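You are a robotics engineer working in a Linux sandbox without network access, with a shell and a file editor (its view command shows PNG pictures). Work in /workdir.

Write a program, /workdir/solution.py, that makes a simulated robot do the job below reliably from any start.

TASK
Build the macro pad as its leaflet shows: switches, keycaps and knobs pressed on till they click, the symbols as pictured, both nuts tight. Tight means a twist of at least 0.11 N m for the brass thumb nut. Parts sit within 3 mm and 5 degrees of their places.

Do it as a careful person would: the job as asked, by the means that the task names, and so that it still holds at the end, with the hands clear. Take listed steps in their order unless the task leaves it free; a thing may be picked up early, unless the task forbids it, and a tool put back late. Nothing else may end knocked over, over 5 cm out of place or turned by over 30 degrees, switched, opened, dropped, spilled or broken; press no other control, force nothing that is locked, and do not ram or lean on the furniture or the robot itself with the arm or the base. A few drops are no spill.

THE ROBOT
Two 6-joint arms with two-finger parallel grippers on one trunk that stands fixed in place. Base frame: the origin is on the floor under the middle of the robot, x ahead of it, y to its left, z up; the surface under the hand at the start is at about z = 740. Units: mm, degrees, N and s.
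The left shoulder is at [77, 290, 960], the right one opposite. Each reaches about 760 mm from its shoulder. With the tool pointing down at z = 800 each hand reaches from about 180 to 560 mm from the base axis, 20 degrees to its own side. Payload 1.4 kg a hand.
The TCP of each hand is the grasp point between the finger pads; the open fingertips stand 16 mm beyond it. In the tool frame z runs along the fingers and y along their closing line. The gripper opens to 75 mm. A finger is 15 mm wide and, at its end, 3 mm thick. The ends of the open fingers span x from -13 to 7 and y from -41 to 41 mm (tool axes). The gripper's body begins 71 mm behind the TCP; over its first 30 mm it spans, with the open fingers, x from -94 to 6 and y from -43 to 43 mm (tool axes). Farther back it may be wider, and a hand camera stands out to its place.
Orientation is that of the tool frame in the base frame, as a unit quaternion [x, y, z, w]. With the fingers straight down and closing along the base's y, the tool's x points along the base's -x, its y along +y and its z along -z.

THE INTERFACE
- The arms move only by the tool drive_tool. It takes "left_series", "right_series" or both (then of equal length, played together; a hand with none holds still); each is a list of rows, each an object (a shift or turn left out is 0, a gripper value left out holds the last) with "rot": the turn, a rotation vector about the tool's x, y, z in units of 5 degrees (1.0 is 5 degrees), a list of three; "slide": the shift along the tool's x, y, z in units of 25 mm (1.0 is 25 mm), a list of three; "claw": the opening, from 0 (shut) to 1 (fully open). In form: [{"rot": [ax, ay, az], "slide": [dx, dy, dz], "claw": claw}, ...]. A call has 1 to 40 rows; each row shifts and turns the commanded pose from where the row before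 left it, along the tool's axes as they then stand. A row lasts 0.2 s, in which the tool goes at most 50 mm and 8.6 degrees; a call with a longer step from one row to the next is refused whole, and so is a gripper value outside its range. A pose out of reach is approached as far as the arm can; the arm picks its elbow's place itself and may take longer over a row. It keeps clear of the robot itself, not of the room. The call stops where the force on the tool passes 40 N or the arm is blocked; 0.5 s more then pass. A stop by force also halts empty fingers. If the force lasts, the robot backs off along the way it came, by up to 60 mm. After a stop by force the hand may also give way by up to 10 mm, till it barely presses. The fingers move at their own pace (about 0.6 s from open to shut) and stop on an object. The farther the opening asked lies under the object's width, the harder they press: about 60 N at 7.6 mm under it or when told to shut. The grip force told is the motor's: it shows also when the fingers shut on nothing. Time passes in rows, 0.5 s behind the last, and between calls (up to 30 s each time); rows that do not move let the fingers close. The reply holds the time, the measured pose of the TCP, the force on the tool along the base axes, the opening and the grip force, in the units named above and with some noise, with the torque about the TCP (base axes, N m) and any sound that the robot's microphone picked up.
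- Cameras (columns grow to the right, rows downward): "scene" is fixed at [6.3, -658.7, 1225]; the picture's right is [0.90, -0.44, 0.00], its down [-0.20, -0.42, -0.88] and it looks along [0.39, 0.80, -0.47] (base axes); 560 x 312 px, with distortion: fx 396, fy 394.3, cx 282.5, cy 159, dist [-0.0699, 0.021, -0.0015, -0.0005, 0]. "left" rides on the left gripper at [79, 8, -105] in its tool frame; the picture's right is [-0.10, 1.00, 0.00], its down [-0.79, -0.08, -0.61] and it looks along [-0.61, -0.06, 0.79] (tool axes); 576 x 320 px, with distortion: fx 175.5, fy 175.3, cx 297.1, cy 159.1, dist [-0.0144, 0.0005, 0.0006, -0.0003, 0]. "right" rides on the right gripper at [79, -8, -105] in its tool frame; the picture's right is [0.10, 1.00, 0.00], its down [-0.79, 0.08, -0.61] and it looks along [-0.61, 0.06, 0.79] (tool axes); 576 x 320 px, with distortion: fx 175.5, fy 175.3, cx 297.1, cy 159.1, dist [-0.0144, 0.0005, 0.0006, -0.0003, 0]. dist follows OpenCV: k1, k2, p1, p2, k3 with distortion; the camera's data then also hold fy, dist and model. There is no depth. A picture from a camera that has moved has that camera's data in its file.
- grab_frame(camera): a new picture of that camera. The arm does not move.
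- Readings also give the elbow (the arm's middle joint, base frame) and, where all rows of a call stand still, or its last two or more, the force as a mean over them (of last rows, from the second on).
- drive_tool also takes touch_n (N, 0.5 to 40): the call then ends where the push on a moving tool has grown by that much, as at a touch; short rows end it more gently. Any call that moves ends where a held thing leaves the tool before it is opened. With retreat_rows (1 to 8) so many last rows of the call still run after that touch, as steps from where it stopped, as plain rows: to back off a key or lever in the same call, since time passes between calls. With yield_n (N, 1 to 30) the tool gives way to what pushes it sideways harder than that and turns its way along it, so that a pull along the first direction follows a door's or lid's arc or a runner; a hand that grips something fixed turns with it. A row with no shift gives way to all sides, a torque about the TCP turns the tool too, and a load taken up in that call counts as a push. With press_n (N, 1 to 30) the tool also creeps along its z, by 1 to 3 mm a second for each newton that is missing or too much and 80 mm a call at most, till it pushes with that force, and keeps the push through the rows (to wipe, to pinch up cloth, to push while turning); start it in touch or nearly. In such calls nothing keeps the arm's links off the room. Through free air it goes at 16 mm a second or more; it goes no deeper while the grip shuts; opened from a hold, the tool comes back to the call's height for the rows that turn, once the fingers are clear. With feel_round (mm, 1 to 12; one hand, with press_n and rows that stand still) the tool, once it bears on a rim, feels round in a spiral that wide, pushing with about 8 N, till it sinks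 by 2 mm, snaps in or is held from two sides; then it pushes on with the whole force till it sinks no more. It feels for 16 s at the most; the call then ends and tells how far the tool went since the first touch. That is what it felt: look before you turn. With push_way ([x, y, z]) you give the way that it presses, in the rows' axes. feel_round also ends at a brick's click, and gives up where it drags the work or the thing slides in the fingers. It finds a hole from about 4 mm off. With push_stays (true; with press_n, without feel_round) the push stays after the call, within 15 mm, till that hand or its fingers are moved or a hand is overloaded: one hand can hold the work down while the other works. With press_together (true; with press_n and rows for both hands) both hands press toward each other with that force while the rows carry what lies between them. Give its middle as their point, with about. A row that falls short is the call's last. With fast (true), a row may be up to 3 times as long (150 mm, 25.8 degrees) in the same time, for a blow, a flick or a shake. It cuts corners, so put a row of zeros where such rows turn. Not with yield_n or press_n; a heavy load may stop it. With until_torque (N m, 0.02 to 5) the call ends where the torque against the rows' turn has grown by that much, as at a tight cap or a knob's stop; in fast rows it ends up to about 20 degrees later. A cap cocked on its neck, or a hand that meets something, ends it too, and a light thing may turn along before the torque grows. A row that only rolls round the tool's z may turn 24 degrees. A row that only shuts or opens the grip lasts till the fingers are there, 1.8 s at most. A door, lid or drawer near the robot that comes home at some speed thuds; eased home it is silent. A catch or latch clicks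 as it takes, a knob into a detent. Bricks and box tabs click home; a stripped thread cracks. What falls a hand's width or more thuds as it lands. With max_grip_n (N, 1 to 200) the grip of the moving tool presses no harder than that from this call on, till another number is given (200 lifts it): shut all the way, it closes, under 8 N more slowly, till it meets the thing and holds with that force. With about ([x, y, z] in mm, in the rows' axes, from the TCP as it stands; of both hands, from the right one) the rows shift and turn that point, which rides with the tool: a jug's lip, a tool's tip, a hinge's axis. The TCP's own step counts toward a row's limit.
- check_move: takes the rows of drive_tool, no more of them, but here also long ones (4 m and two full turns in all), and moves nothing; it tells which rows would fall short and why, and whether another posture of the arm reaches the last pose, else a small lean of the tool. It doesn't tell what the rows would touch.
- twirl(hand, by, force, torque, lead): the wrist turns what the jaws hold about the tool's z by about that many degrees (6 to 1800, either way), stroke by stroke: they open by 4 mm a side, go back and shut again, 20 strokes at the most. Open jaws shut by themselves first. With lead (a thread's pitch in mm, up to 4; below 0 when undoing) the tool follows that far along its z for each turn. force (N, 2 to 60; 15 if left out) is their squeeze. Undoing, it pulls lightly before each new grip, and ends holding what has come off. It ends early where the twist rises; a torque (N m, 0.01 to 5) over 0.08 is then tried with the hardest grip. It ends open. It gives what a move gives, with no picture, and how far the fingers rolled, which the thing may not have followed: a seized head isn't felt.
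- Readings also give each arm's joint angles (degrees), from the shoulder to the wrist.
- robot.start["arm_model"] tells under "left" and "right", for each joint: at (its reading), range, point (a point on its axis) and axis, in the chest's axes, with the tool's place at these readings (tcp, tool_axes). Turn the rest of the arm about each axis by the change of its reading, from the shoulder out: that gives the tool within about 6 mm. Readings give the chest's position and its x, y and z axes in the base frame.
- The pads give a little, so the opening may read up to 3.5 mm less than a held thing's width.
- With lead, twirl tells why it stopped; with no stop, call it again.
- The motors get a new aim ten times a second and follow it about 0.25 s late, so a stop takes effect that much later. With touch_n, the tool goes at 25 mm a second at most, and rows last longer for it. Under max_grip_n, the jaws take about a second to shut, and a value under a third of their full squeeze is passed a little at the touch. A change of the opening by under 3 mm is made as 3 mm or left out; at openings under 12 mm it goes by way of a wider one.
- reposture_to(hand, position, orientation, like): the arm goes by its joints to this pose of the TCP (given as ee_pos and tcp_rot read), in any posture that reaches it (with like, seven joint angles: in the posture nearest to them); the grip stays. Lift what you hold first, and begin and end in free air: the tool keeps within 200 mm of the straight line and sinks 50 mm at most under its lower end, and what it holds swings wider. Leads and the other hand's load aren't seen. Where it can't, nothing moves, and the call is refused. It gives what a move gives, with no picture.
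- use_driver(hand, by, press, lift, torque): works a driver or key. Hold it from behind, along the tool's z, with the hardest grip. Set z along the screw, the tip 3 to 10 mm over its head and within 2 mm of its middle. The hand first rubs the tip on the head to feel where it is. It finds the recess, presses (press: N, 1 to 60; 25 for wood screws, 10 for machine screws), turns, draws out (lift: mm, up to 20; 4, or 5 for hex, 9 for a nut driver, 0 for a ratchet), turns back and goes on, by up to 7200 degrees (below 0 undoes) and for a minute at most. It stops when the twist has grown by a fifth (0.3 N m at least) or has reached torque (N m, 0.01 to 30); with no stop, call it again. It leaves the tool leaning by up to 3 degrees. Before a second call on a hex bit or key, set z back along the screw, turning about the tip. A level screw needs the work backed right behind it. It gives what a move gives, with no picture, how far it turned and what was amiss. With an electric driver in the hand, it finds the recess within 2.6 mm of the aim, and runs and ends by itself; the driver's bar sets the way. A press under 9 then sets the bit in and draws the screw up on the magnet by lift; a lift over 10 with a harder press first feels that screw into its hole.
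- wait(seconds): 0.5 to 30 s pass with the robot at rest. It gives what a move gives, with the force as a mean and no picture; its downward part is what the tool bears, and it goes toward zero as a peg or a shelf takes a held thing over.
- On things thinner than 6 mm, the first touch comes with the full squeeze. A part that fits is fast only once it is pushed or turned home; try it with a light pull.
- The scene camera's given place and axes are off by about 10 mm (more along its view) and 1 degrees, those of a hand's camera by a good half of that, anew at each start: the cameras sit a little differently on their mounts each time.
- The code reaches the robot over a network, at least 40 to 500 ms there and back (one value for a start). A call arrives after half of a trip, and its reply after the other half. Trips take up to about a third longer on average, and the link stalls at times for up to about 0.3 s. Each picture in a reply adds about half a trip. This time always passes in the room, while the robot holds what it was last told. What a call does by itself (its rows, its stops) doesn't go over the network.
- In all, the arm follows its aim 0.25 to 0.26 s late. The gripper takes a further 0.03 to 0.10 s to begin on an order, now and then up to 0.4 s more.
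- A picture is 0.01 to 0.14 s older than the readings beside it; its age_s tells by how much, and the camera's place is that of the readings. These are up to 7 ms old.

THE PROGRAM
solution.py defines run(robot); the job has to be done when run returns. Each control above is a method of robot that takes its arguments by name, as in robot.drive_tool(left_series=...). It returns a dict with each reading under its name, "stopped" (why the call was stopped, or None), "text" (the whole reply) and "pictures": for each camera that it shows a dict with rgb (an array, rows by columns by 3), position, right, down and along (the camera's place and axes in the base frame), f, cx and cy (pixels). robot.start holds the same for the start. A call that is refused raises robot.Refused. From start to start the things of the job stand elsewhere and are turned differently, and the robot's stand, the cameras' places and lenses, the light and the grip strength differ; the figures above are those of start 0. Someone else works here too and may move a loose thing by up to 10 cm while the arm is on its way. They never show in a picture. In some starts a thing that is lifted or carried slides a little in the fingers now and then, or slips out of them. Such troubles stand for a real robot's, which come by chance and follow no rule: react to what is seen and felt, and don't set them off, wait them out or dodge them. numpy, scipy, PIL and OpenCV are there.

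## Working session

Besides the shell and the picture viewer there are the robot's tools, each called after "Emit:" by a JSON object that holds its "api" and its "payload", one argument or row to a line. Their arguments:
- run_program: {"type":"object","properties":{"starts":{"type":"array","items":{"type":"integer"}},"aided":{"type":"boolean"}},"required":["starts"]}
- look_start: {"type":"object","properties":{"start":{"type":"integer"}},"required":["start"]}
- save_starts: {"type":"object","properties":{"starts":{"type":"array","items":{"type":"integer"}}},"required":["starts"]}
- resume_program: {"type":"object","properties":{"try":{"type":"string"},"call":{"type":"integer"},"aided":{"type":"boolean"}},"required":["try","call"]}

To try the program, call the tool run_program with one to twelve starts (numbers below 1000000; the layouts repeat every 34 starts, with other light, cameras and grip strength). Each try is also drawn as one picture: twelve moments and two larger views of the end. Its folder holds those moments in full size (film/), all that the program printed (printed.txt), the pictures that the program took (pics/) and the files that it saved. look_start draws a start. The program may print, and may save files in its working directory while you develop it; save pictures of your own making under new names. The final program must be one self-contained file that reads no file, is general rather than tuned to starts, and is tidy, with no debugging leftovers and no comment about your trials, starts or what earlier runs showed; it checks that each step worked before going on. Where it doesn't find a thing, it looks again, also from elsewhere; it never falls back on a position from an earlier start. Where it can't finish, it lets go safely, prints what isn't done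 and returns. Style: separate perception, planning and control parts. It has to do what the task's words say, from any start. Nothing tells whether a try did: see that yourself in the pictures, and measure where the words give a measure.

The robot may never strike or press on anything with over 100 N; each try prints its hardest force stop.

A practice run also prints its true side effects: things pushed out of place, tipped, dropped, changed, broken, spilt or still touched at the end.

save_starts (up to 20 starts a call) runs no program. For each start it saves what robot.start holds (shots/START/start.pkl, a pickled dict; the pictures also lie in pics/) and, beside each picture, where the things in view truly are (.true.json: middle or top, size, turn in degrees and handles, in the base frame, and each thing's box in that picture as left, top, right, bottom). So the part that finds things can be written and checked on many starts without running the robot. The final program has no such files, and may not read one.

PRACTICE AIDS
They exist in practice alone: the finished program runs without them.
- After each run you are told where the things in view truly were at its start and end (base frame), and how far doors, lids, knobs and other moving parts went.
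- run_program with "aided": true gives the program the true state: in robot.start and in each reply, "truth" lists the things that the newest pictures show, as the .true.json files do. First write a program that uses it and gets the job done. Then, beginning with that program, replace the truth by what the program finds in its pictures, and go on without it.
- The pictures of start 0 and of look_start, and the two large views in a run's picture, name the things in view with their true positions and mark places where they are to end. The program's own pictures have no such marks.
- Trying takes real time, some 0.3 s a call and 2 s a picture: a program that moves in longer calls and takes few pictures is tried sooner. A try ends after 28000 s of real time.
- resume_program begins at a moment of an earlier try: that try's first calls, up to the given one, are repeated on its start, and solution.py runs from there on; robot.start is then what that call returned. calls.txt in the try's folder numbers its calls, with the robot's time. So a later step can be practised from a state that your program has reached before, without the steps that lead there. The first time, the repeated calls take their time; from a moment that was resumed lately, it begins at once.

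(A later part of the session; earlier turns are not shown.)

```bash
            views.append(picture)
        if not views:
            return None
        merit, kind, T = recognise(views, kinds, xy, reach, cell.floor)[0]
        log("inspect", xy, len(views), merit, kind.name, T, views)
        if merit < 70 or any(np.linalg.norm(T[:3, 3] - part.pose[:3, 3]) < 11 for part in cell.parts):
            return None
        part = Part(kind, raised(T, max(0, resting(kind, T[:3, :3], T[:3, 3], cell.floor)[2, 3] - T[2, 3])))
        cell.parts.append(part)
        for picture in views:
            part.vote(picture)
        while not part.legible and len(views) < 7 and (picture := self.view(T[:3, 3], self.CLOSE, views)):
            views.append(picture)
            part.vote(picture)
        return part

    def lacking(self):
        """The kinds of which fewer parts are known than the kit has."""
        return [kind for kind in KINDS if sum(part.kind is kind for part in self.cell.parts) < kind.count]

    def spots(self, least):
        """The places that stand out in the pictures at hand and are neither explained nor inspected."""
        cell, view = self.cell, TopView(ground)
        known = [(T, half + 1.5) for T, half in cell.fixtures()[1:] + [part.solid()[:2] for part in cell.parts]]
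        for picture in self.pictures:
            view.add(picture, known + [cell.leaflet.sheet])
        return [(score, point) for score, point in view.spots(least) if distance(point, cell.leaflet.solid) > 0]

    def inspect_spots(self, least):
        """Inspects the spots one after the other, the clear ones first, till no part is lacking."""
        for _ in range(3):
            spots, count = self.spots(least) if self.lacking() else [], len(self.cell.parts)
            log("spots", spots)
            while spots and self.lacking():
                last = self.visited[-1] if self.visited else np.zeros(3)
                _, point = spots.pop(np.argmin([np.linalg.norm(point - last) + 4000 * max(0.9 - score, 0)
                                                for score, point in spots]))
                taken = self.visited + [part.pose[:3, 3] for part in self.cell.parts]
                if all(np.linalg.norm((point - other)[:2]) > 8 for other in taken):
                    self.visited.append(point)
                    self.inspect(point)
            if len(self.cell.parts) == count:
                break

    def search_slabs(self):
        """Looks for lacking parts on top of the case and the frame."""
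        cell = self.cell
        for body in [cell.case] + [cell.frame] * (not cell.framed):
            for y in np.linspace(-120, 120, 9):
                points = apply(body.pose, [(x, y + along, 0) for x in (-16, 0, 16) for along in (-8, 8)])
                picture = self.lacking() and self.view(points.mean(0) + 14 * UP, self.CLOSE)
                for point in points if picture else []:
                    merit, _, T = recognise([picture], self.lacking() or KINDS, point, 10, cell.floor)[0]
                    if merit > 100 and all(np.linalg.norm(T[:3, 3] - part.pose[:3, 3]) > 11 for part in cell.parts):
                        self.inspect(T[:3, 3])

    def search(self, near=None):
        """Looks for the parts that are lacking: first round a point, then everywhere."""
        self.pictures, self.visited = [], []
        points = self.SURVEY
        if near is not None:
            self.inspect(near, self.lacking() or KINDS, 14.0)
            points = sorted(points, key=lambda point: np.linalg.norm(point - near))
        for batch in (points,) if near is None else (points[:4], points[4:]):
            if self.lacking():
                self.views(sorted(batch, key=lambda point: point[1] < 0), self.FAR)
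                self.inspect_spots(0.6)
        self.search_slabs()
        self.inspect_spots(0.4)

    def find_again(self, body):
        """Finds the case or the frame after it has been moved."""
        cell, last = self.cell, body.pose
        pictures = self.views([last[:3, 3] * (1, 1, 0) + (0, y, 0) for y in (-90, 0, 90)], (300, 330))
        wooden = body is cell.frame or cell.framed
        rough = (find_frame if wooden else find_case)(pictures, last)
        tries = [(0, last)]
        for picture in pictures:
            for level in {last[2, 3], 0.0, RAIL_HEIGHT} if body is cell.frame else {last[2, 3]}:
                body.pose = raised(rough, level - rough[2, 3])
                body.covariance = spread((9, 9, 0.01), (0.002, 0.002, 5))
                tries.append((EdgeFit(picture, spread(0.3, 0.1), [body]).run(20).share_found(), body.pose))
        share, body.pose = max(tries, key=lambda entry: entry[0])
        body.covariance, body.lost = planar(2, 1), share < 0.4
        cell.follow_case()
        if body.lost:
            raise Trouble("the case or the frame is not to be found")
E
rm src/j_skills.py src/k_frame.py
cat > src/k_skills.py <<'E'


# =============================================================================
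# Control: taking, putting down and fitting
# =============================================================================
class Handling:
    """The moves of one hand with one thing."""
    GRIP_N = 35.0

    def __init__(self, cell, arm):
        self.cell, self.arm = cell, arm
        cell.use(arm)

    def look(self):
        arm = self.arm
        if arm.held and arm.opening < 9:
            lost, arm.held = arm.held, None
            lost.pose = shifted(lost.pose, ((arm.tool @ arm.hold)[:3, 3] - lost.pose[:3, 3]) * (1, 1, 0))
            lost.sure, lost.lost = False, True
            raise Missing("something has slipped out of the fingers")
        picture = self.cell.look(arm)
        if self.cell.case.lost:
            raise Missing("the case is not where it was")
        return picture

    def align(self, goal, across, along, point=(0, 0, 10), rounds=3, see=None):
        """Corrects and looks in turn, till the hand is seen at the pose that `goal()` gives."""
        for _ in range(rounds):
            self.arm.settle(goal(), across, along, point, 8)
            picture = self.look()
            if see:
                see(picture)
            if self.arm.settle(goal(), 1.25 * across, 1.25 * along, point, 0):
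                break
        return picture

    def follow_part(self, picture, part, slack):
        """Refines the pose of a part that lies about. Returns what it explains of the picture."""
        moves, limits = freedoms(part.kind, part.pose, False, (slack, slack, 0.02), 3.0)
        if tilt_of(part.pose) % 180 > 10:
            moves, limits = np.vstack([moves[:3], np.r_[0, 0, 0, np.radians(2.5) * UP]]), np.r_[limits[:3], 1.0]
        gain, part.pose = fit_part([Patch(picture, part.pose[:3, 3])], part.kind, part.pose, moves, limits)
        return gain

    def confirm(self, picture, part):
        """Makes sure that the part still lies as it did."""
        gain = self.follow_part(picture, part, 3.0)
        _, _, rival = recognise([picture], [part.kind], part.pose[:3, 3], 7.5, self.cell.floor)[0]
        patch = Patch(picture, part.pose[:3, 3], 22)
        own, other = (patch.explain(part.kind, T)[0] for T in (part.pose, rival))
        odd = oddness([picture], part.kind, part.pose[:3, 3])
        log("hover", gain, own, other, odd, part.pose, rival, picture)
        if gain < 40 or other > 1.25 * own + 30 or odd > 45:
            raise Missing(f"the {part.kind.name} is not where it was")
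        if part.vote(picture):
            raise Trouble(f"the {part.kind.name} faces another way than it seemed to")

    def take(self, part, grip):
        arm, kind = self.arm, part.kind
        level = inverse(part.pose) @ grip.tool
        arm.travel(raised(grip.tool, HOVER), grip.opening)
        part.sure = False
        self.confirm(self.look(), part)
        arm.settle(raised(part.pose @ level, HOVER), 2.0, 4.0, tries=4)
        for height, across, along in ((10, 0.9, 2.0), (0, 0.8, 0.6)):
            arm.slide(raised(part.pose @ level, height + 1), 4)
            picture = self.align(lambda: raised(part.pose @ level, height), across, along, rounds=2,
                                 see=lambda picture: self.follow_part(picture, part, 1.5))
            if part.vote(picture):
                raise Trouble(f"the {kind.name} faces another way than it seemed to")
        miss = arm.error(part.pose @ level)
        if np.abs(miss[:3]).max() > 3.5:
            raise Trouble(f"the fingers do not get round the {kind.name}")
        arm.fingers(0, 2, max_grip_n=self.GRIP_N)
        hold = inverse(arm.tool) @ part.pose
        hold[1, 3] = 0
        if grip.square:
            hold[:3, :3] = squared(kind, hold[:3, :3])
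        width = np.ptp(apply(hold, kind.points)[:, 1])
        log("closed", arm.opening, width, miss, hold[:3, 3], "wanted", grip.hold[:3, 3])
        if not width - 6 < arm.opening < width + 1.5:
            arm.fingers(grip.opening, 2)
            raise Trouble(f"the {kind.name} does not lie well in the fingers")
        arm.held, arm.hold = part, hold
        arm.rise(HOVER)
        arm.hold = shifted(arm.hold, self.see_held(self.look()))

    def see_held(self, picture, reach=4.0, level=False):
        """How the picture shifts the held part in the hand: across the line of sight, or on the level."""
        arm, kind = self.arm, self.arm.held.kind
        tool = picture.pose @ inverse(arm.model.mount)
        T, across = tool @ arm.hold, tool[:3, 1]
        way = unit(np.cross(across, UP if level else T[:3, 3] - picture.eye))
        patch = Patch(picture, T[:3, 3], 19)
        steps = np.linspace(-reach, reach, 2 * int(reach / 0.8) + 1)
        best = max(steps, key=lambda step: patch.explain(kind, shifted(T, step * way))[0] - step ** 2)
        moves = np.c_[0.4 * np.array([way, across]), np.zeros((2, 3))]
        gain, seen = fit_part([patch], kind, shifted(T, best * way), moves, np.array([4.0, 1.2]))
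        shift = (seen[:3, 3] - T[:3, 3]) @ way
        log("   held", gain, shift)
        return shift * way @ tool[:3, :3] * (gain > 60)

    def let_go(self, opening, lift=HOVER):
        self.arm.fingers(opening, 3)
        self.arm.held = None
        self.arm.rise(lift)

    def put_down(self, part, tool, opening):
        """Sets the held part down where it is with the tool in this pose."""
        arm, kind = self.arm, part.kind
        spot = (tool @ arm.hold)[:3, 3]

        def goal(height):
            T = resting(kind, tool[:3, :3] @ arm.hold[:3, :3], spot, self.cell.floor) @ inverse(arm.hold)
            return raised(T, height + max(0, self.cell.floor(spot) + 0.7 - apply(T, hand_points(0)[0])[:, 2].min()))

        arm.travel(goal(HOVER))
        arm.hold = shifted(arm.hold, self.see_held(self.look()))
        arm.slide(goal(5), 5)
        self.align(lambda: goal(4), 2.5, 1.5, rounds=1)
        arm.slide(goal(0.5), 1.5)
        arm.settle(goal(0), 4.0, 0.6, tries=5)
        T = arm.tool @ arm.hold
        log("put", T, arm.error(goal(0)))
        part.sure = part.upright and tilt_of(T) < 10
        part.pose = resting(kind, exp_rot(np.cross(T[:3, 2], UP)) @ T[:3, :3], T[:3, 3], self.cell.floor) if part.sure else T
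        self.let_go(opening + 4)

    def push(self, force, point):
        """Leans on a point of the hand from above with this force, and eases off."""
        arm = self.arm
        rest, load = arm.q + arm.band.mean(0), arm.load(-force * UP, apply(arm.tool, point))
        arm.play([rest + share * load for share in (0.25, 0.5, 0.75, 1, 1, 1, 1, 0.6, 0.2)])


class Pecking(Handling):
    """Finds a narrow opening by touching down again and again, each time a little elsewhere."""
    SEARCH = [(0, 0)] * 4 + [0.42 * np.sqrt(i) * np.array([np.cos(2.4 * i), np.sin(2.4 * i)]) for i in range(2, 26)]

    def __init__(self, cell, arm):
        super().__init__(cell, arm)
        self.trim, self.pecks = np.zeros(6), 0

    def peck(self, goal, point, depth=5.0):
        """One touch at the pose that `goal()` gives. Returns the picture after it and the miss of the point."""
        arm = self.arm
        arm.peck(goal(), self.trim, max(5.0, 3 - arm.error(goal(), point)[2]), depth)
        self.cell.doubt_case(0.3)
        picture = self.look()
        miss = arm.error(goal())
        miss[:3] = (arm.error(goal(), point)[:3] - np.cross(miss[3:], arm.tool[:3, :3] @ point)) * (1, 1, 0)
        self.trim += np.clip(miss, -4, 4) * max(0.35, 1 / (1 + 0.7 * self.pecks))
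        self.pecks += 1
        return picture, -arm.error(goal(), point)[:3]


class Fitting(Pecking):
    """Brings a held part into its seat."""

    def __init__(self, cell, arm, seat, yaw, lean):
        super().__init__(cell, arm)
        self.part, self.seat, self.kind, self.yaw, self.lean = arm.held, seat, seat.kind, yaw, lean
        self.clicks = arm.clicks

    @property
    def clicked(self):
        return self.arm.clicks > self.clicks

    @property
    def foot(self):
        return apply(self.arm.hold, (0, 0, -self.kind.height / 2))

    def goal(self, height, aside=(0, 0)):
        """The tool's pose with the part upright, this far from the seat's mouth."""
        R = self.cell.case.pose[:3, :3] @ tool_down(self.yaw, self.lean)
        R = exp_rot(np.cross(R @ self.arm.hold[:3, 2], UP)) @ R
        middle = self.seat.at(self.seat.mouth + height)[:3, 3] + self.cell.case.pose[:3, :2] @ aside
        return pose(R, middle - R @ self.arm.hold[:3, 3])

    def flat_spot(self):
        """The nearest free place on the top round the seat: its height and its offset from the seat's mouth."""
        cell, seat = self.cell, self.seat
        height = FRAME_HEIGHT * cell.framed - seat.mouth
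        asides = np.array([(x, y) for x in (-24, -21, -18, -15, 0, 15, 18, 21, 24) for y in range(-24, 25, 6)], float)
        asides = asides[np.abs(asides[:, 1] + seat.y) < PLATE[1] - 4]
        places = asides + (0, seat.y)
        rise = [part.solid() for part in cell.parts if part.seat]
        rise += [(*box(cell.case.pose, (-3.5, y - 3.5, 0), (3.5, y + 3.5, SHAFT_HEIGHT)), 3.5) for y in STUDS_Y + SHAFTS_Y]
        points = apply(cell.case.pose, np.c_[places, np.full(len(places), 8.0)])
        room = np.min([distance(points, solid) for solid in rise], axis=0) - self.kind.width / 2
        room[inside(places, WINDOW + (4, 8), (0, WINDOW_Y))] = -9
        tools = np.array([self.goal(height, aside) for aside in asides])
        room = np.minimum(room, clearance(tools, self.arm.opening + 1, rise) + 1)
        cost = 3 * np.maximum(3 - room, 0) + np.linalg.norm(asides, axis=1) / 10 + np.maximum(np.abs(asides[:, 0]) - 20, 0) / 2
        return height, asides[(cost + reach_cost(self.arm, tools, 12, 20)).argmin()]

    def gauge(self):
        """Sets the part down on a flat spot. That tells how far it stands out of the fingers, and the picture
        then tells where it lies between them."""
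        arm, (height, aside) = self.arm, self.flat_spot()
        arm.slide(self.goal(10, aside), 4)
        self.align(lambda: self.goal(9, aside), 1.5, 2.5, self.foot, 1)
        arm.slide(self.goal(height + 6, aside), 4)
        for touch in range(5):
            picture, miss = self.peck(lambda: self.goal(height, aside), self.foot, 7.0 if touch % 2 else 5.5)
            arm.hold = shifted(arm.hold, -np.clip(miss[2], -4, 3) * arm.tool[2, :3])
            arm.hold = shifted(arm.hold, self.see_held(picture, 3.2, True))
            log("gauge", aside, miss, arm.force[2], arm.hold[:3, 3], picture)
            if touch and abs(miss[2]) < 0.45:
                break
        arm.slide(self.goal(6, aside), 4)
        arm.slide(self.goal(6), 4)

    def press_in(self):
        """Presses the part down with the fingers that hold it. Tells whether it has gone in for good."""
        for force in self.seat.forces:
            if not self.clicked:
                self.push(force, self.foot)
        picture = self.look()
        depth = self.arm.error(self.goal(0), self.foot)[2]
        slip = np.linalg.norm(self.see_held(picture, 3.2, True))
        enough = {"switch": 2.8, "nut": 2.2}.get(self.kind.family, self.seat.mouth - self.seat.home - 0.7)
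        log("pressed", self.clicked, depth, slip, picture)
        return self.clicked or depth - slip > enough

    def enter(self):
        arm = self.arm
        arm.travel(arm.within_reach(self.goal(16)))
        arm.hold = shifted(arm.hold, self.see_held(self.look()))
        self.gauge()
        for count, aside in enumerate(self.SEARCH, 1):
            picture, miss = self.peck(lambda: self.goal(0, aside), self.foot)
            log("peck", np.array(aside), miss, arm.force[2], self.clicked, picture)
            sunk = miss[2] < -self.seat.sunk
            if self.clicked or sunk and self.press_in():
                return
            if sunk or count % 10 == 0:
                arm.slide(self.goal(8), 4)
                self.gauge()
        raise Trouble(f"the {self.kind.name} does not go in")

    def press_from_above(self, height, force):
        """Presses on the top of the part with the shut fingers; its underside is at this height."""
        arm = self.arm
        tip = np.array([1.5 + 5.5 * np.sign(self.lean), 0, FINGER_TIP])

        def goal():
            R = self.cell.case.pose[:3, :3] @ tool_down(self.yaw, self.lean)
            return pose(R, apply(self.cell.case.pose, (0, self.seat.y, height + self.kind.height)) - R @ tip)

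        arm.fingers(0, 1, max_grip_n=15)
        for _ in range(6):
            _, miss = self.peck(goal, tip, 3.0)
            log("top", miss)
            if np.linalg.norm(miss[:2]) < 1.6:
                self.push(force, tip)
                break
        arm.rise(HOVER)

    def fit(self):
        """Takes the part into its seat, lets go and sees that it is home. A nut is left standing on its thread."""
        arm, seat, part = self.arm, self.seat, self.part
        self.enter()
        part.pose, part.sure = arm.tool @ arm.hold, False
        self.let_go(self.kind.width + (8 if abs(wrap(self.yaw, 180)) > 45 else 3.5))
        for force in (16, 24, 32, None):
            height = seen_height(self.look(), seat, seat.mouth - 3 if self.kind is NUT else seat.home)
            log("seen", height, self.clicked)
            if self.clicked or height is not None and (self.kind is NUT or force is None and height < seat.home + 0.6):
                part.seat = seat
                return self.cell.update_case()
            if force is None or height is None:
                raise Missing(f"the {self.kind.name} is not in its seat")
            self.press_from_above(max(height, seat.home + 0.8), force)


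def seen_height(picture, seat, guess):
    """The height of the part's underside as the picture shows it, or None if it is not upright in its seat."""
    patch = Patch(picture, seat.at(guess)[:3, 3], 19)
    guess = max(guess + np.arange(-2, 4.1), key=lambda height: patch.explain(seat.kind, seat.at(height))[0])
    moves = np.c_[0.4 * np.eye(3), np.zeros((3, 3))]
    gain, T = fit_part([patch], seat.kind, seat.at(guess), moves, np.array([0.4, 0.4, 5.0]))
    _, _, rival = recognise([picture], [seat.kind], T[:3, 3], 4.5, lambda xy: T[2, 3] - seat.kind.height / 2 + 0 * xy[..., 0])[0]
    other = patch.explain(seat.kind, rival)[0]
    log("   height", gain, other, T[:3, 3] - seat.at(0)[:3, 3], rival, picture)
    return T[2, 3] - seat.at(0)[2, 3] if gain > 50 and other < 1.3 * gain + 30 else None
E
cat > src/l_large.py <<'E'


# =============================================================================
# Control: the case, the frame and the nuts
# =============================================================================
class Dragging(Handling):
    """Draws one end of the case over the mat by its stud."""
    GRIP_N, OPENING, PAD = 15.0, 24.0, (1.5, 0.0, 11.0)

    def drag(self, y, target, yaw, lean):
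        arm, case = self.arm, self.cell.case

        def goal(height):
            return tool_poses(tool_down(yaw, lean), apply(case.pose, (0, y, STUD_HEIGHT - 4 + height)), self.PAD)

        arm.travel(arm.within_reach(goal(HOVER)), self.OPENING)
        self.align(lambda: goal(15), 2.0, 3.0, rounds=1)
        arm.slide(goal(1), 4)
        self.align(lambda: goal(0), 1.5, 1.2, rounds=2)
        arm.fingers(0, 2, max_grip_n=self.GRIP_N)
        stud, pivot = apply(case.pose, [(0, y, 0), (0, -y, 0)])
        before = arm.tool
        arm.slide(shifted(before, (target - stud) * (1, 1, 0)), 2.5)
        stud += (arm.tool[:3, 3] - before[:3, 3]) * (1, 1, 0)
        along = unit(stud - pivot) * np.sign(y)
        case.pose = pose(np.c_[np.cross(along, UP), along, UP], stud - y * along)
        self.cell.doubt_case(5)
        self.let_go(self.OPENING, 2 * HOVER)
        self.look()


class Framing(Pecking):
    """Takes the wooden frame by its long sides and lowers it over the studs."""
    GRIP_N, OPENING, PAD = 30.0, 66.0, np.array([1.5, 0.0, 9.0])

    def __init__(self, cell, arm, yaw, lean, along):
        super().__init__(cell, arm)
        self.level = tool_poses(tool_down(yaw, lean), np.array([0, along, FRAME_HEIGHT / 2]), self.PAD)
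        self.grasp = np.array([0, along, 0])

    def see(self, picture, doubt=1.0):
        """Refines the held frame's pose in the hand."""
        arm, in_world = self.arm, picture.pose
        H = carry(arm.hold[:3, 3] - self.PAD) @ np.kron(np.eye(2), arm.hold[:3, :3])
        covariance = H @ spread((0.5, doubt, doubt), (2 * doubt, 0.7, 0.5)) @ H.T
        frame = Body(frame_edges(), arm.hold, covariance, frame_boxes())
        picture.pose = arm.model.mount
        share = EdgeFit(picture, spread(0.01, 0.001), [frame]).run(8 * doubt).share_found()
        picture.pose = in_world
        log("   frame", share, frame.seen, difference(np.eye(4), self.level @ frame.pose))
        if share > 0.45:
            arm.hold = frame.pose
        elif doubt < 4:
            self.see(picture, 2 * doubt)
        else:
            raise Trouble("the frame is not to be seen in the fingers")

    def take(self):
        arm, frame = self.arm, self.cell.frame

        def goal(height):
            return raised(frame.pose @ self.level, height)

        def check(_):
            if frame.lost:
                raise Missing("the frame is not where it was")

        arm.travel(arm.within_reach(goal(30)), self.OPENING)
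        self.align(lambda: goal(25), 2.0, 4.0, rounds=1, see=check)
        arm.slide(goal(1), 5)
        self.align(lambda: goal(0), 1.2, 1.0, rounds=2, see=check)
        arm.fingers(0, 2, max_grip_n=self.GRIP_N)
        if abs(arm.opening - 2 * PLATE[0] + 1) > 3:
            arm.fingers(self.OPENING, 2)
            raise Trouble("the frame does not lie well in the fingers")
        arm.held, arm.hold = frame, inverse(self.level)
        arm.rise(30)
        self.see(self.look(), 2.0)

    def goal(self, height, aside=(0, 0)):
        """The tool's pose with the frame level and this high over the studs' tops."""
        case, hold = self.cell.case.pose, self.arm.hold
        R = case[:3, :3] @ hold[:3, :3].T
        return pose(R, apply(case, self.grasp + (*aside, STUD_HEIGHT + height)) - R @ apply(hold, self.grasp))

    def ends(self):
        """Where the two holes are from the studs' tops."""
        studs = np.array([(0, y, 0) for y in STUDS_Y])
        return apply(inverse(self.cell.case.pose) @ self.arm.tool @ self.arm.hold, studs) - studs - STUD_HEIGHT * UP

    def lower(self):
        arm = self.arm
        arm.travel(arm.within_reach(self.goal(14)))
        self.see(self.look())
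        self.align(lambda: self.goal(8), 1.2, 2.0, self.PAD, 2, self.see)
        for aside in self.SEARCH:
            picture, _ = self.peck(lambda: self.goal(0, aside), self.PAD, 5.5)
            self.see(picture)
            log("peck", np.array(aside), self.ends().ravel(), arm.force[2], picture)
            if self.ends()[:, 2].max() < -2:
                arm.play([arm.aim + arm.load(-share * UP, arm.tool[:3, 3]) for share in (1, 2, 3, 3)])
                self.see(self.look())
                log("deeper", self.ends().ravel(), arm.force[2])
                if self.ends()[:, 2].max() < -3.5:
                    return
        raise Trouble("the frame does not go over the studs")

    def put_on(self):
        """Puts the frame on the case and sees that it lies flat on it."""
        cell, frame = self.cell, self.cell.frame
        self.take()
        self.lower()
        self.let_go(WIDEST, 35)
        cell.framed = True
        cell.doubt_case(1)
        cell.update_case()
        picture = self.look()
        seen = Body(frame_edges(False), cell.case.pose, spread((1.5, 1.5, 4), (2, 2, 0.5)), frame_boxes())
        share = EdgeFit(picture, spread(0.1, 0.03), [cell.board, seen]).run(8).share_found()
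        gaps = apply(seen.pose, [(0, y, 0) for y in STUDS_Y])[:, 2] - CASE_HEIGHT
        log("framed", share, gaps, seen.pose, picture)
        if gaps.max() > 2.5:
            cell.framed, frame.pose = False, seen.pose
            cell.update_case()
            raise Trouble("the frame does not lie flat on the case")


class Tightening(Handling):
    """Screws a nut down stroke by stroke, and tightens it."""
    PITCH, OPENING = 0.7, 26.0
    LIGHT_N, HARD_N, TWIST = 15.0, 60.0, 0.2

    def __init__(self, cell, arm, seat, lean, yaws):
        super().__init__(cell, arm)
        self.seat, self.lean, self.yaws = seat, lean, yaws
        self.height = seat.mouth - 3

    def tool(self, yaw):
        return nut_tool(self.seat.at(self.height)[:3, 3], yaw, self.lean)

    def swing(self, yaws, opening=None, **options):
        return self.arm.follow(self.arm.model.joints(np.array([self.tool(yaw) for yaw in yaws])), opening, **options)

    def see(self, picture):
        T = self.seat.at(self.height)
        gain, T = fit_part([Patch(picture, T[:3, 3])], NUT, T, np.c_[0.4 * np.eye(3), np.zeros((3, 3))],
                           np.array([0.5, 0.5, 4.0]))
        log("   nut", gain, T[:3, 3] - self.seat.at(0)[:3, 3], self.height)
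        if gain < 60:
            raise Missing("the nut is not on its stud")
        self.height = np.clip(T[2, 3] - self.seat.at(0)[2, 3], self.seat.home, self.seat.mouth)

    def stroke(self, grip):
        """Turns the nut once and goes back. Returns whether the twist stopped the stroke."""
        arm = self.arm
        self.cell.doubt_case(1.5)
        self.align(lambda: self.tool(self.yaws[0]), 1.5, 1.2, rounds=1, see=self.see)
        arm.fingers(0, 1, max_grip_n=grip)
        if abs(arm.opening - NUT.width) > 3:
            raise Trouble("the nut does not lie well in the fingers")
        stopped = self.swing(self.yaws[1:], until_torque=self.TWIST)
        log("stroke", grip, stopped, arm.torque, arm.force, np.degrees(arm.lead), yaw_of(self.cell.case.pose))
        yaw = self.yaws[np.argmin([np.linalg.norm(arm.error(self.tool(yaw))[3:]) for yaw in self.yaws])]
        arm.fingers(self.OPENING, 2)
        self.swing(self.yaws[self.yaws >= yaw][::-1])
        return bool(stopped)

    def tighten(self):
        arm, seat = self.arm, self.seat
        arm.travel(arm.within_reach(raised(self.tool(self.yaws[0]), HOVER)), self.OPENING)
        self.height = seen_height(self.look(), seat, self.height - 2)
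        if self.height is None:
            raise Missing("the nut is not on its stud")
        arm.slide(self.tool(self.yaws[0]), 4)
        advance = self.PITCH * np.ptp(self.yaws) / 360
        for _ in range(int(1.5 * (self.height - seat.home) / advance) + 1):
            self.stroke(self.LIGHT_N)
            if self.height < seat.home + 0.5:
                break
        for grip in (15, 15, 15, 25, 25, 40, 40, 60, 60, 60):
            self.stroke(grip)
        arm.rise(2 * HOVER)
E
cat > src/m_job.py <<'E'


# =============================================================================
# The job
# =============================================================================
class Job:
    """Goes through the leaflet's steps. A step is a method that tells whether it is done or has only come nearer."""
    EASY_X, MOST_DRAG = 445.0, 38.0

    def __init__(self, robot):
        self.robot, self.cell = robot, Cell(robot)
        self.random, self.failures = np.random.default_rng(0), 0
        self.scout = Scout(self.cell, self.whim)
        self.regrasps = 0

    def whim(self, shape=None):
        return self.random.uniform(0, min(2.0 * self.failures, 6), shape)

    def steps(self):
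        case = self.cell.case
        steps = [("finding the board", self.get_bearings), ("finding the parts", self.take_stock),
                 ("drawing the case nearer", self.draw_case_nearer)]
        steps += [(f"switch {i + 1}", partial(self.fill, Seat(case, SWITCH, y))) for i, y in enumerate(SOCKETS_Y)]
        steps += [("the frame", self.put_frame_on)]
        steps += [(f"nut {i + 1}", partial(self.screw_on, Seat(case, NUT, y))) for i, y in enumerate(STUDS_Y)]
        steps += [(f"the {KEYCAPS[i].name}", partial(self.fill, Seat(case, KEYCAPS[i], SOCKETS_Y[i])))
                  for i in (2, 1, 0, 4, 3)]
        return steps + [(f"knob {i + 1}", partial(self.fill, Seat(case, KNOB, y))) for i, y in enumerate(SHAFTS_Y)]

    def get_bearings(self):
        pictures = self.robot.start["pictures"]
        if self.failures:
            pictures = {name: self.robot.grab_frame(camera=name)["pictures"][name] for name in pictures}
        self.scout.get_bearings(pictures)
        return True

    def take_stock(self):
        self.scout.search()
        log("stock", self.cell.parts)
        return True

    def refresh(self, kind=None):
        """Looks again at whatever is in doubt, and for a loose part of this kind if none is known."""
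        cell, scout = self.cell, self.scout
        for body in [cell.case] + [cell.frame] * (not cell.framed):
            if body.lost:
                scout.find_again(body)
        for part in cell.loose():
            if not part.sure:
                cell.forget(part)
                scout.search(part.pose[:3, 3])
        if kind and not cell.loose(kind):
            cell.parts = [part for part in cell.parts if part.seat]
            scout.search()
            if not cell.loose(kind):
                raise Trouble(f"no {kind.name} is to be found")

    def planner(self, part, seat=None):
        middles = {"nut": STUDS_Y[int(part.pose[1, 3] < 0)], "knob": SHAFTS_Y[0]}
        seat = seat or Seat(self.cell.case, part.kind, middles.get(part.kind.family, WINDOW_Y))
        return Planner(self.cell.arms, self.cell.solids(part), part, seat, self.whim)

    def move(self, part, grip, tool):
        log("plan move", part, grip, tool)
        handling = Handling(self.cell, grip.arm)
        handling.take(part, grip)
        handling.put_down(part, tool, grip.opening)

    def move_one_of(self, parts):
        """Takes the handiest of these parts to a free spot."""
        ways = [(*self.planner(part).staged(), part) for part in parts]
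        cost, grip, tool, part = min(ways, key=lambda way: way[0], default=(np.inf, None, None, None))
        if not np.isfinite(cost):
            raise Trouble("a part cannot be gripped where it lies")
        self.move(part, grip, tool)

    def draw_case_nearer(self):
        """A case at the limit of the arms' reach is drawn toward them, by its studs in turn."""
        cell = self.cell
        far = apply(inverse(cell.arms[0].model.base), (CASE_X, 0, 0))[0] - self.EASY_X
        if far < 12:
            return True
        self.refresh()
        x = CASE_X - min(far, self.MOST_DRAG)
        studs = apply(cell.case.pose, [(0, y, 0) for y in STUDS_Y])
        i = studs[:, 0].argmax()
        if studs[i, 0] < x + 6:
            return True
        in_the_way = [part for part in cell.loose() if inside(part.pose[:3, 3], PLATE + (0, 16), (x - 16, 0))]
        if in_the_way:
            self.move_one_of(in_the_way)
            return False
        target = np.r_[x, studs[i, 1:]]
        places = [pose(p=place + (STUD_HEIGHT - 4) * UP) for place in (studs[i], target)]
        solids = [part.solid() for part in cell.parts] + [cell.leaflet.solid]
        cost, arm, yaw, lean = best_grasp(cell.arms, solids, places, YAWS, Dragging.OPENING, Dragging.PAD, self.whim)
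        log("plan drag", i, target, cost, arm.hand, yaw, lean)
        if np.isfinite(cost):
            Dragging(cell, arm).drag(STUDS_Y[i], target, yaw, lean)
        return not np.isfinite(cost)

    def fill(self, seat):
        """Fits a part into the seat, or moves one to where it is easier to take."""
        cell = self.cell
        self.refresh(seat.kind)
        planners = [self.planner(part, seat) for part in cell.loose(seat.kind)]
        (cost, grip, yaw), part = min(((plan.direct(), plan.part) for plan in planners), key=lambda way: way[0][0])
        if cost > REGRASP_COST:
            staged, other = min(((plan.staged(), plan.part) for plan in planners), key=lambda way: way[0][0])
            if staged[0] + 4 * self.regrasps < cost:
                self.regrasps += other.upright
                self.move(other, *staged[1:])
                return False
        if not np.isfinite(cost):
            self.move_one_of([part for part in cell.loose() if any(
                0 < np.linalg.norm(part.pose[:3, 3] - plan.part.pose[:3, 3]) < 45 for plan in planners)])
            return False
        log("plan fit", part, grip, cost, yaw)
        Handling(cell, grip.arm).take(part, grip)
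        Fitting(cell, grip.arm, seat, yaw, grip.lean).fit()
        return True

    def put_frame_on(self):
        cell, ways = self.cell, []
        self.refresh()
        solids = [part.solid() for part in cell.parts] + [cell.leaflet.solid]
        for along in (0, -15, 15, -30, 30):
            places = [T @ pose(p=(0, along, FRAME_HEIGHT / 2)) for T in (cell.frame.pose, raised(cell.case.pose, 8))]
            cost, *way = best_grasp(cell.arms, solids, places, (-90, 90), Framing.OPENING, Framing.PAD, self.whim)
            ways.append((cost + (along / 14) ** 2, *way, along))
        cost, *way = min(ways, key=lambda way: way[0])
        log("plan frame", cost, way[0].hand, way[1:])
        if not np.isfinite(cost):
            self.move_one_of([part for part in cell.loose()
                              if inside(apply(inverse(cell.frame.pose), part.pose[:3, 3]), (PLATE[0] + 25, 70))])
            return False
        Framing(cell, *way).put_on()
        return True

    def screw_on(self, seat):
        cell = self.cell
        nut = next((part for part in cell.parts if part.seat is seat), None)
        if nut is None:
            self.fill(seat)
            return False
        self.refresh()
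        arm, lean, yaws = best_stroke(cell.arms, [cell.leaflet.solid], seat.at(seat.home)[:3, 3])
        if arm is None:
            raise Trouble("no hand can turn the nut")
        log("plan stroke", arm.hand, lean, yaws[0], yaws[-1])
        try:
            Tightening(cell, arm, seat, lean, yaws).tighten()
        except Missing:
            if not cell.case.lost:
                nut.seat, nut.sure = None, False
            raise
        return True

    def free_hands(self):
        """After a mishap: sets down what a hand holds, and lifts the hands off the work."""
        cell = self.cell
        for arm in cell.arms:
            if arm.parked:
                continue
            if arm.held is None and arm.grip > 5:
                arm.fingers(arm.opening + 6, 2)
            arm.rise(HOVER)
            if arm.held is cell.frame:
                arm.travel(raised(cell.frame.pose, HOVER) @ inverse(arm.hold))
                arm.slide(raised(cell.frame.pose, 1) @ inverse(arm.hold), 3)
                cell.frame.covariance = planar(3, 1.5)
                Handling(cell, arm).let_go(WIDEST)
            elif arm.held:
                tool = free_spot(arm, cell.solids(arm.held))
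                arm.held.pose = tool @ arm.hold
                Handling(cell, arm).put_down(arm.held, tool, arm.opening + 4)

    def persist(self, step):
        """Repeats a step till it is done, with a limit on the failures. Tells whether it was done."""
        self.failures = self.regrasps = 0
        mishap = False
        for _ in range(24):
            try:
                if mishap:
                    self.free_hands()
                    mishap = False
                if step():
                    return True
            except (Trouble, self.robot.Refused) as trouble:
                print(f"trying again: {trouble}")
                log("TROUBLE", trouble)
                self.failures, mishap = self.failures + 1, True
                if self.failures > 7:
                    break
        return False

    def run(self):
        steps = self.steps()
        while steps and self.persist(steps[0][1]):
            log("DONE", steps[0][0])
            steps.pop(0)
        self.persist(self.withdraw)
        print("not done: " + ", ".join(name for name, _ in steps) if steps else "the macro pad is built")

    def withdraw(self):
        self.free_hands()
        for arm in self.cell.arms:
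            arm.park()
        return True


def run(robot):
    Job(robot).run()
E
python3 - <<'E'
p='/workdir/src/g_planning.py';s=open(p).read()
i=s.index('    def _spots(self)');j=s.index('    def staged(self)')
s=s[:i]+s[j:]
s=s.replace('self._spots()','free_spots(self.solids)')
s=s.replace('''class Grip:''','''def free_spots(solids):
    """Places on the mat, off the case's way, where a part may be put down, and a cost for the cramped ones."""
    spots = np.array([(x, y, 8) for x in np.arange(-96, 97, 24.0) for y in np.arange(-275, 276, 25.0)])
    spots = spots[~inside(spots, (90, 160), (CASE_X, 0))]
    room = np.min([distance(spots, solid) for solid in solids[1:]], axis=0)
    return spots[room > 21], 0.1 * np.maximum(45 - room[room > 21], 0)


def free_spot(arm, solids):
    """A pose of the tool, as it leans now, in which it sets the held part down on a free place."""
    spots, cramped = free_spots(solids)
    axes = np.array([rot_z(yaw) @ arm.tool[:3, :3] for yaw in YAWS])
    tools = tool_poses(axes, spots[:, None], arm.hold[:3, 3])
    costs = reach_cost(arm, tools) + cramped[:, None] + np.linalg.norm(spots - arm.tool[:3, 3], axis=1)[:, None] / 200
    tools, costs = tools.reshape(-1, 4, 4), costs.ravel()
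    best = np.argsort(costs)[:60]
    return tools[best[(costs[best] + np.minimum(room_cost(clearance(tools[best], 28, solids[1:])), 50)).argmin()]]


class Grip:''',1)
open(p,'w').write(s)
p='/workdir/src/a_geometry.py';s=open(p).read()
s=s.replace('import cv2\n','from functools import partial\n\nimport cv2\n',1);open(p,'w').write(s)
E
```

```text
(no output)
```

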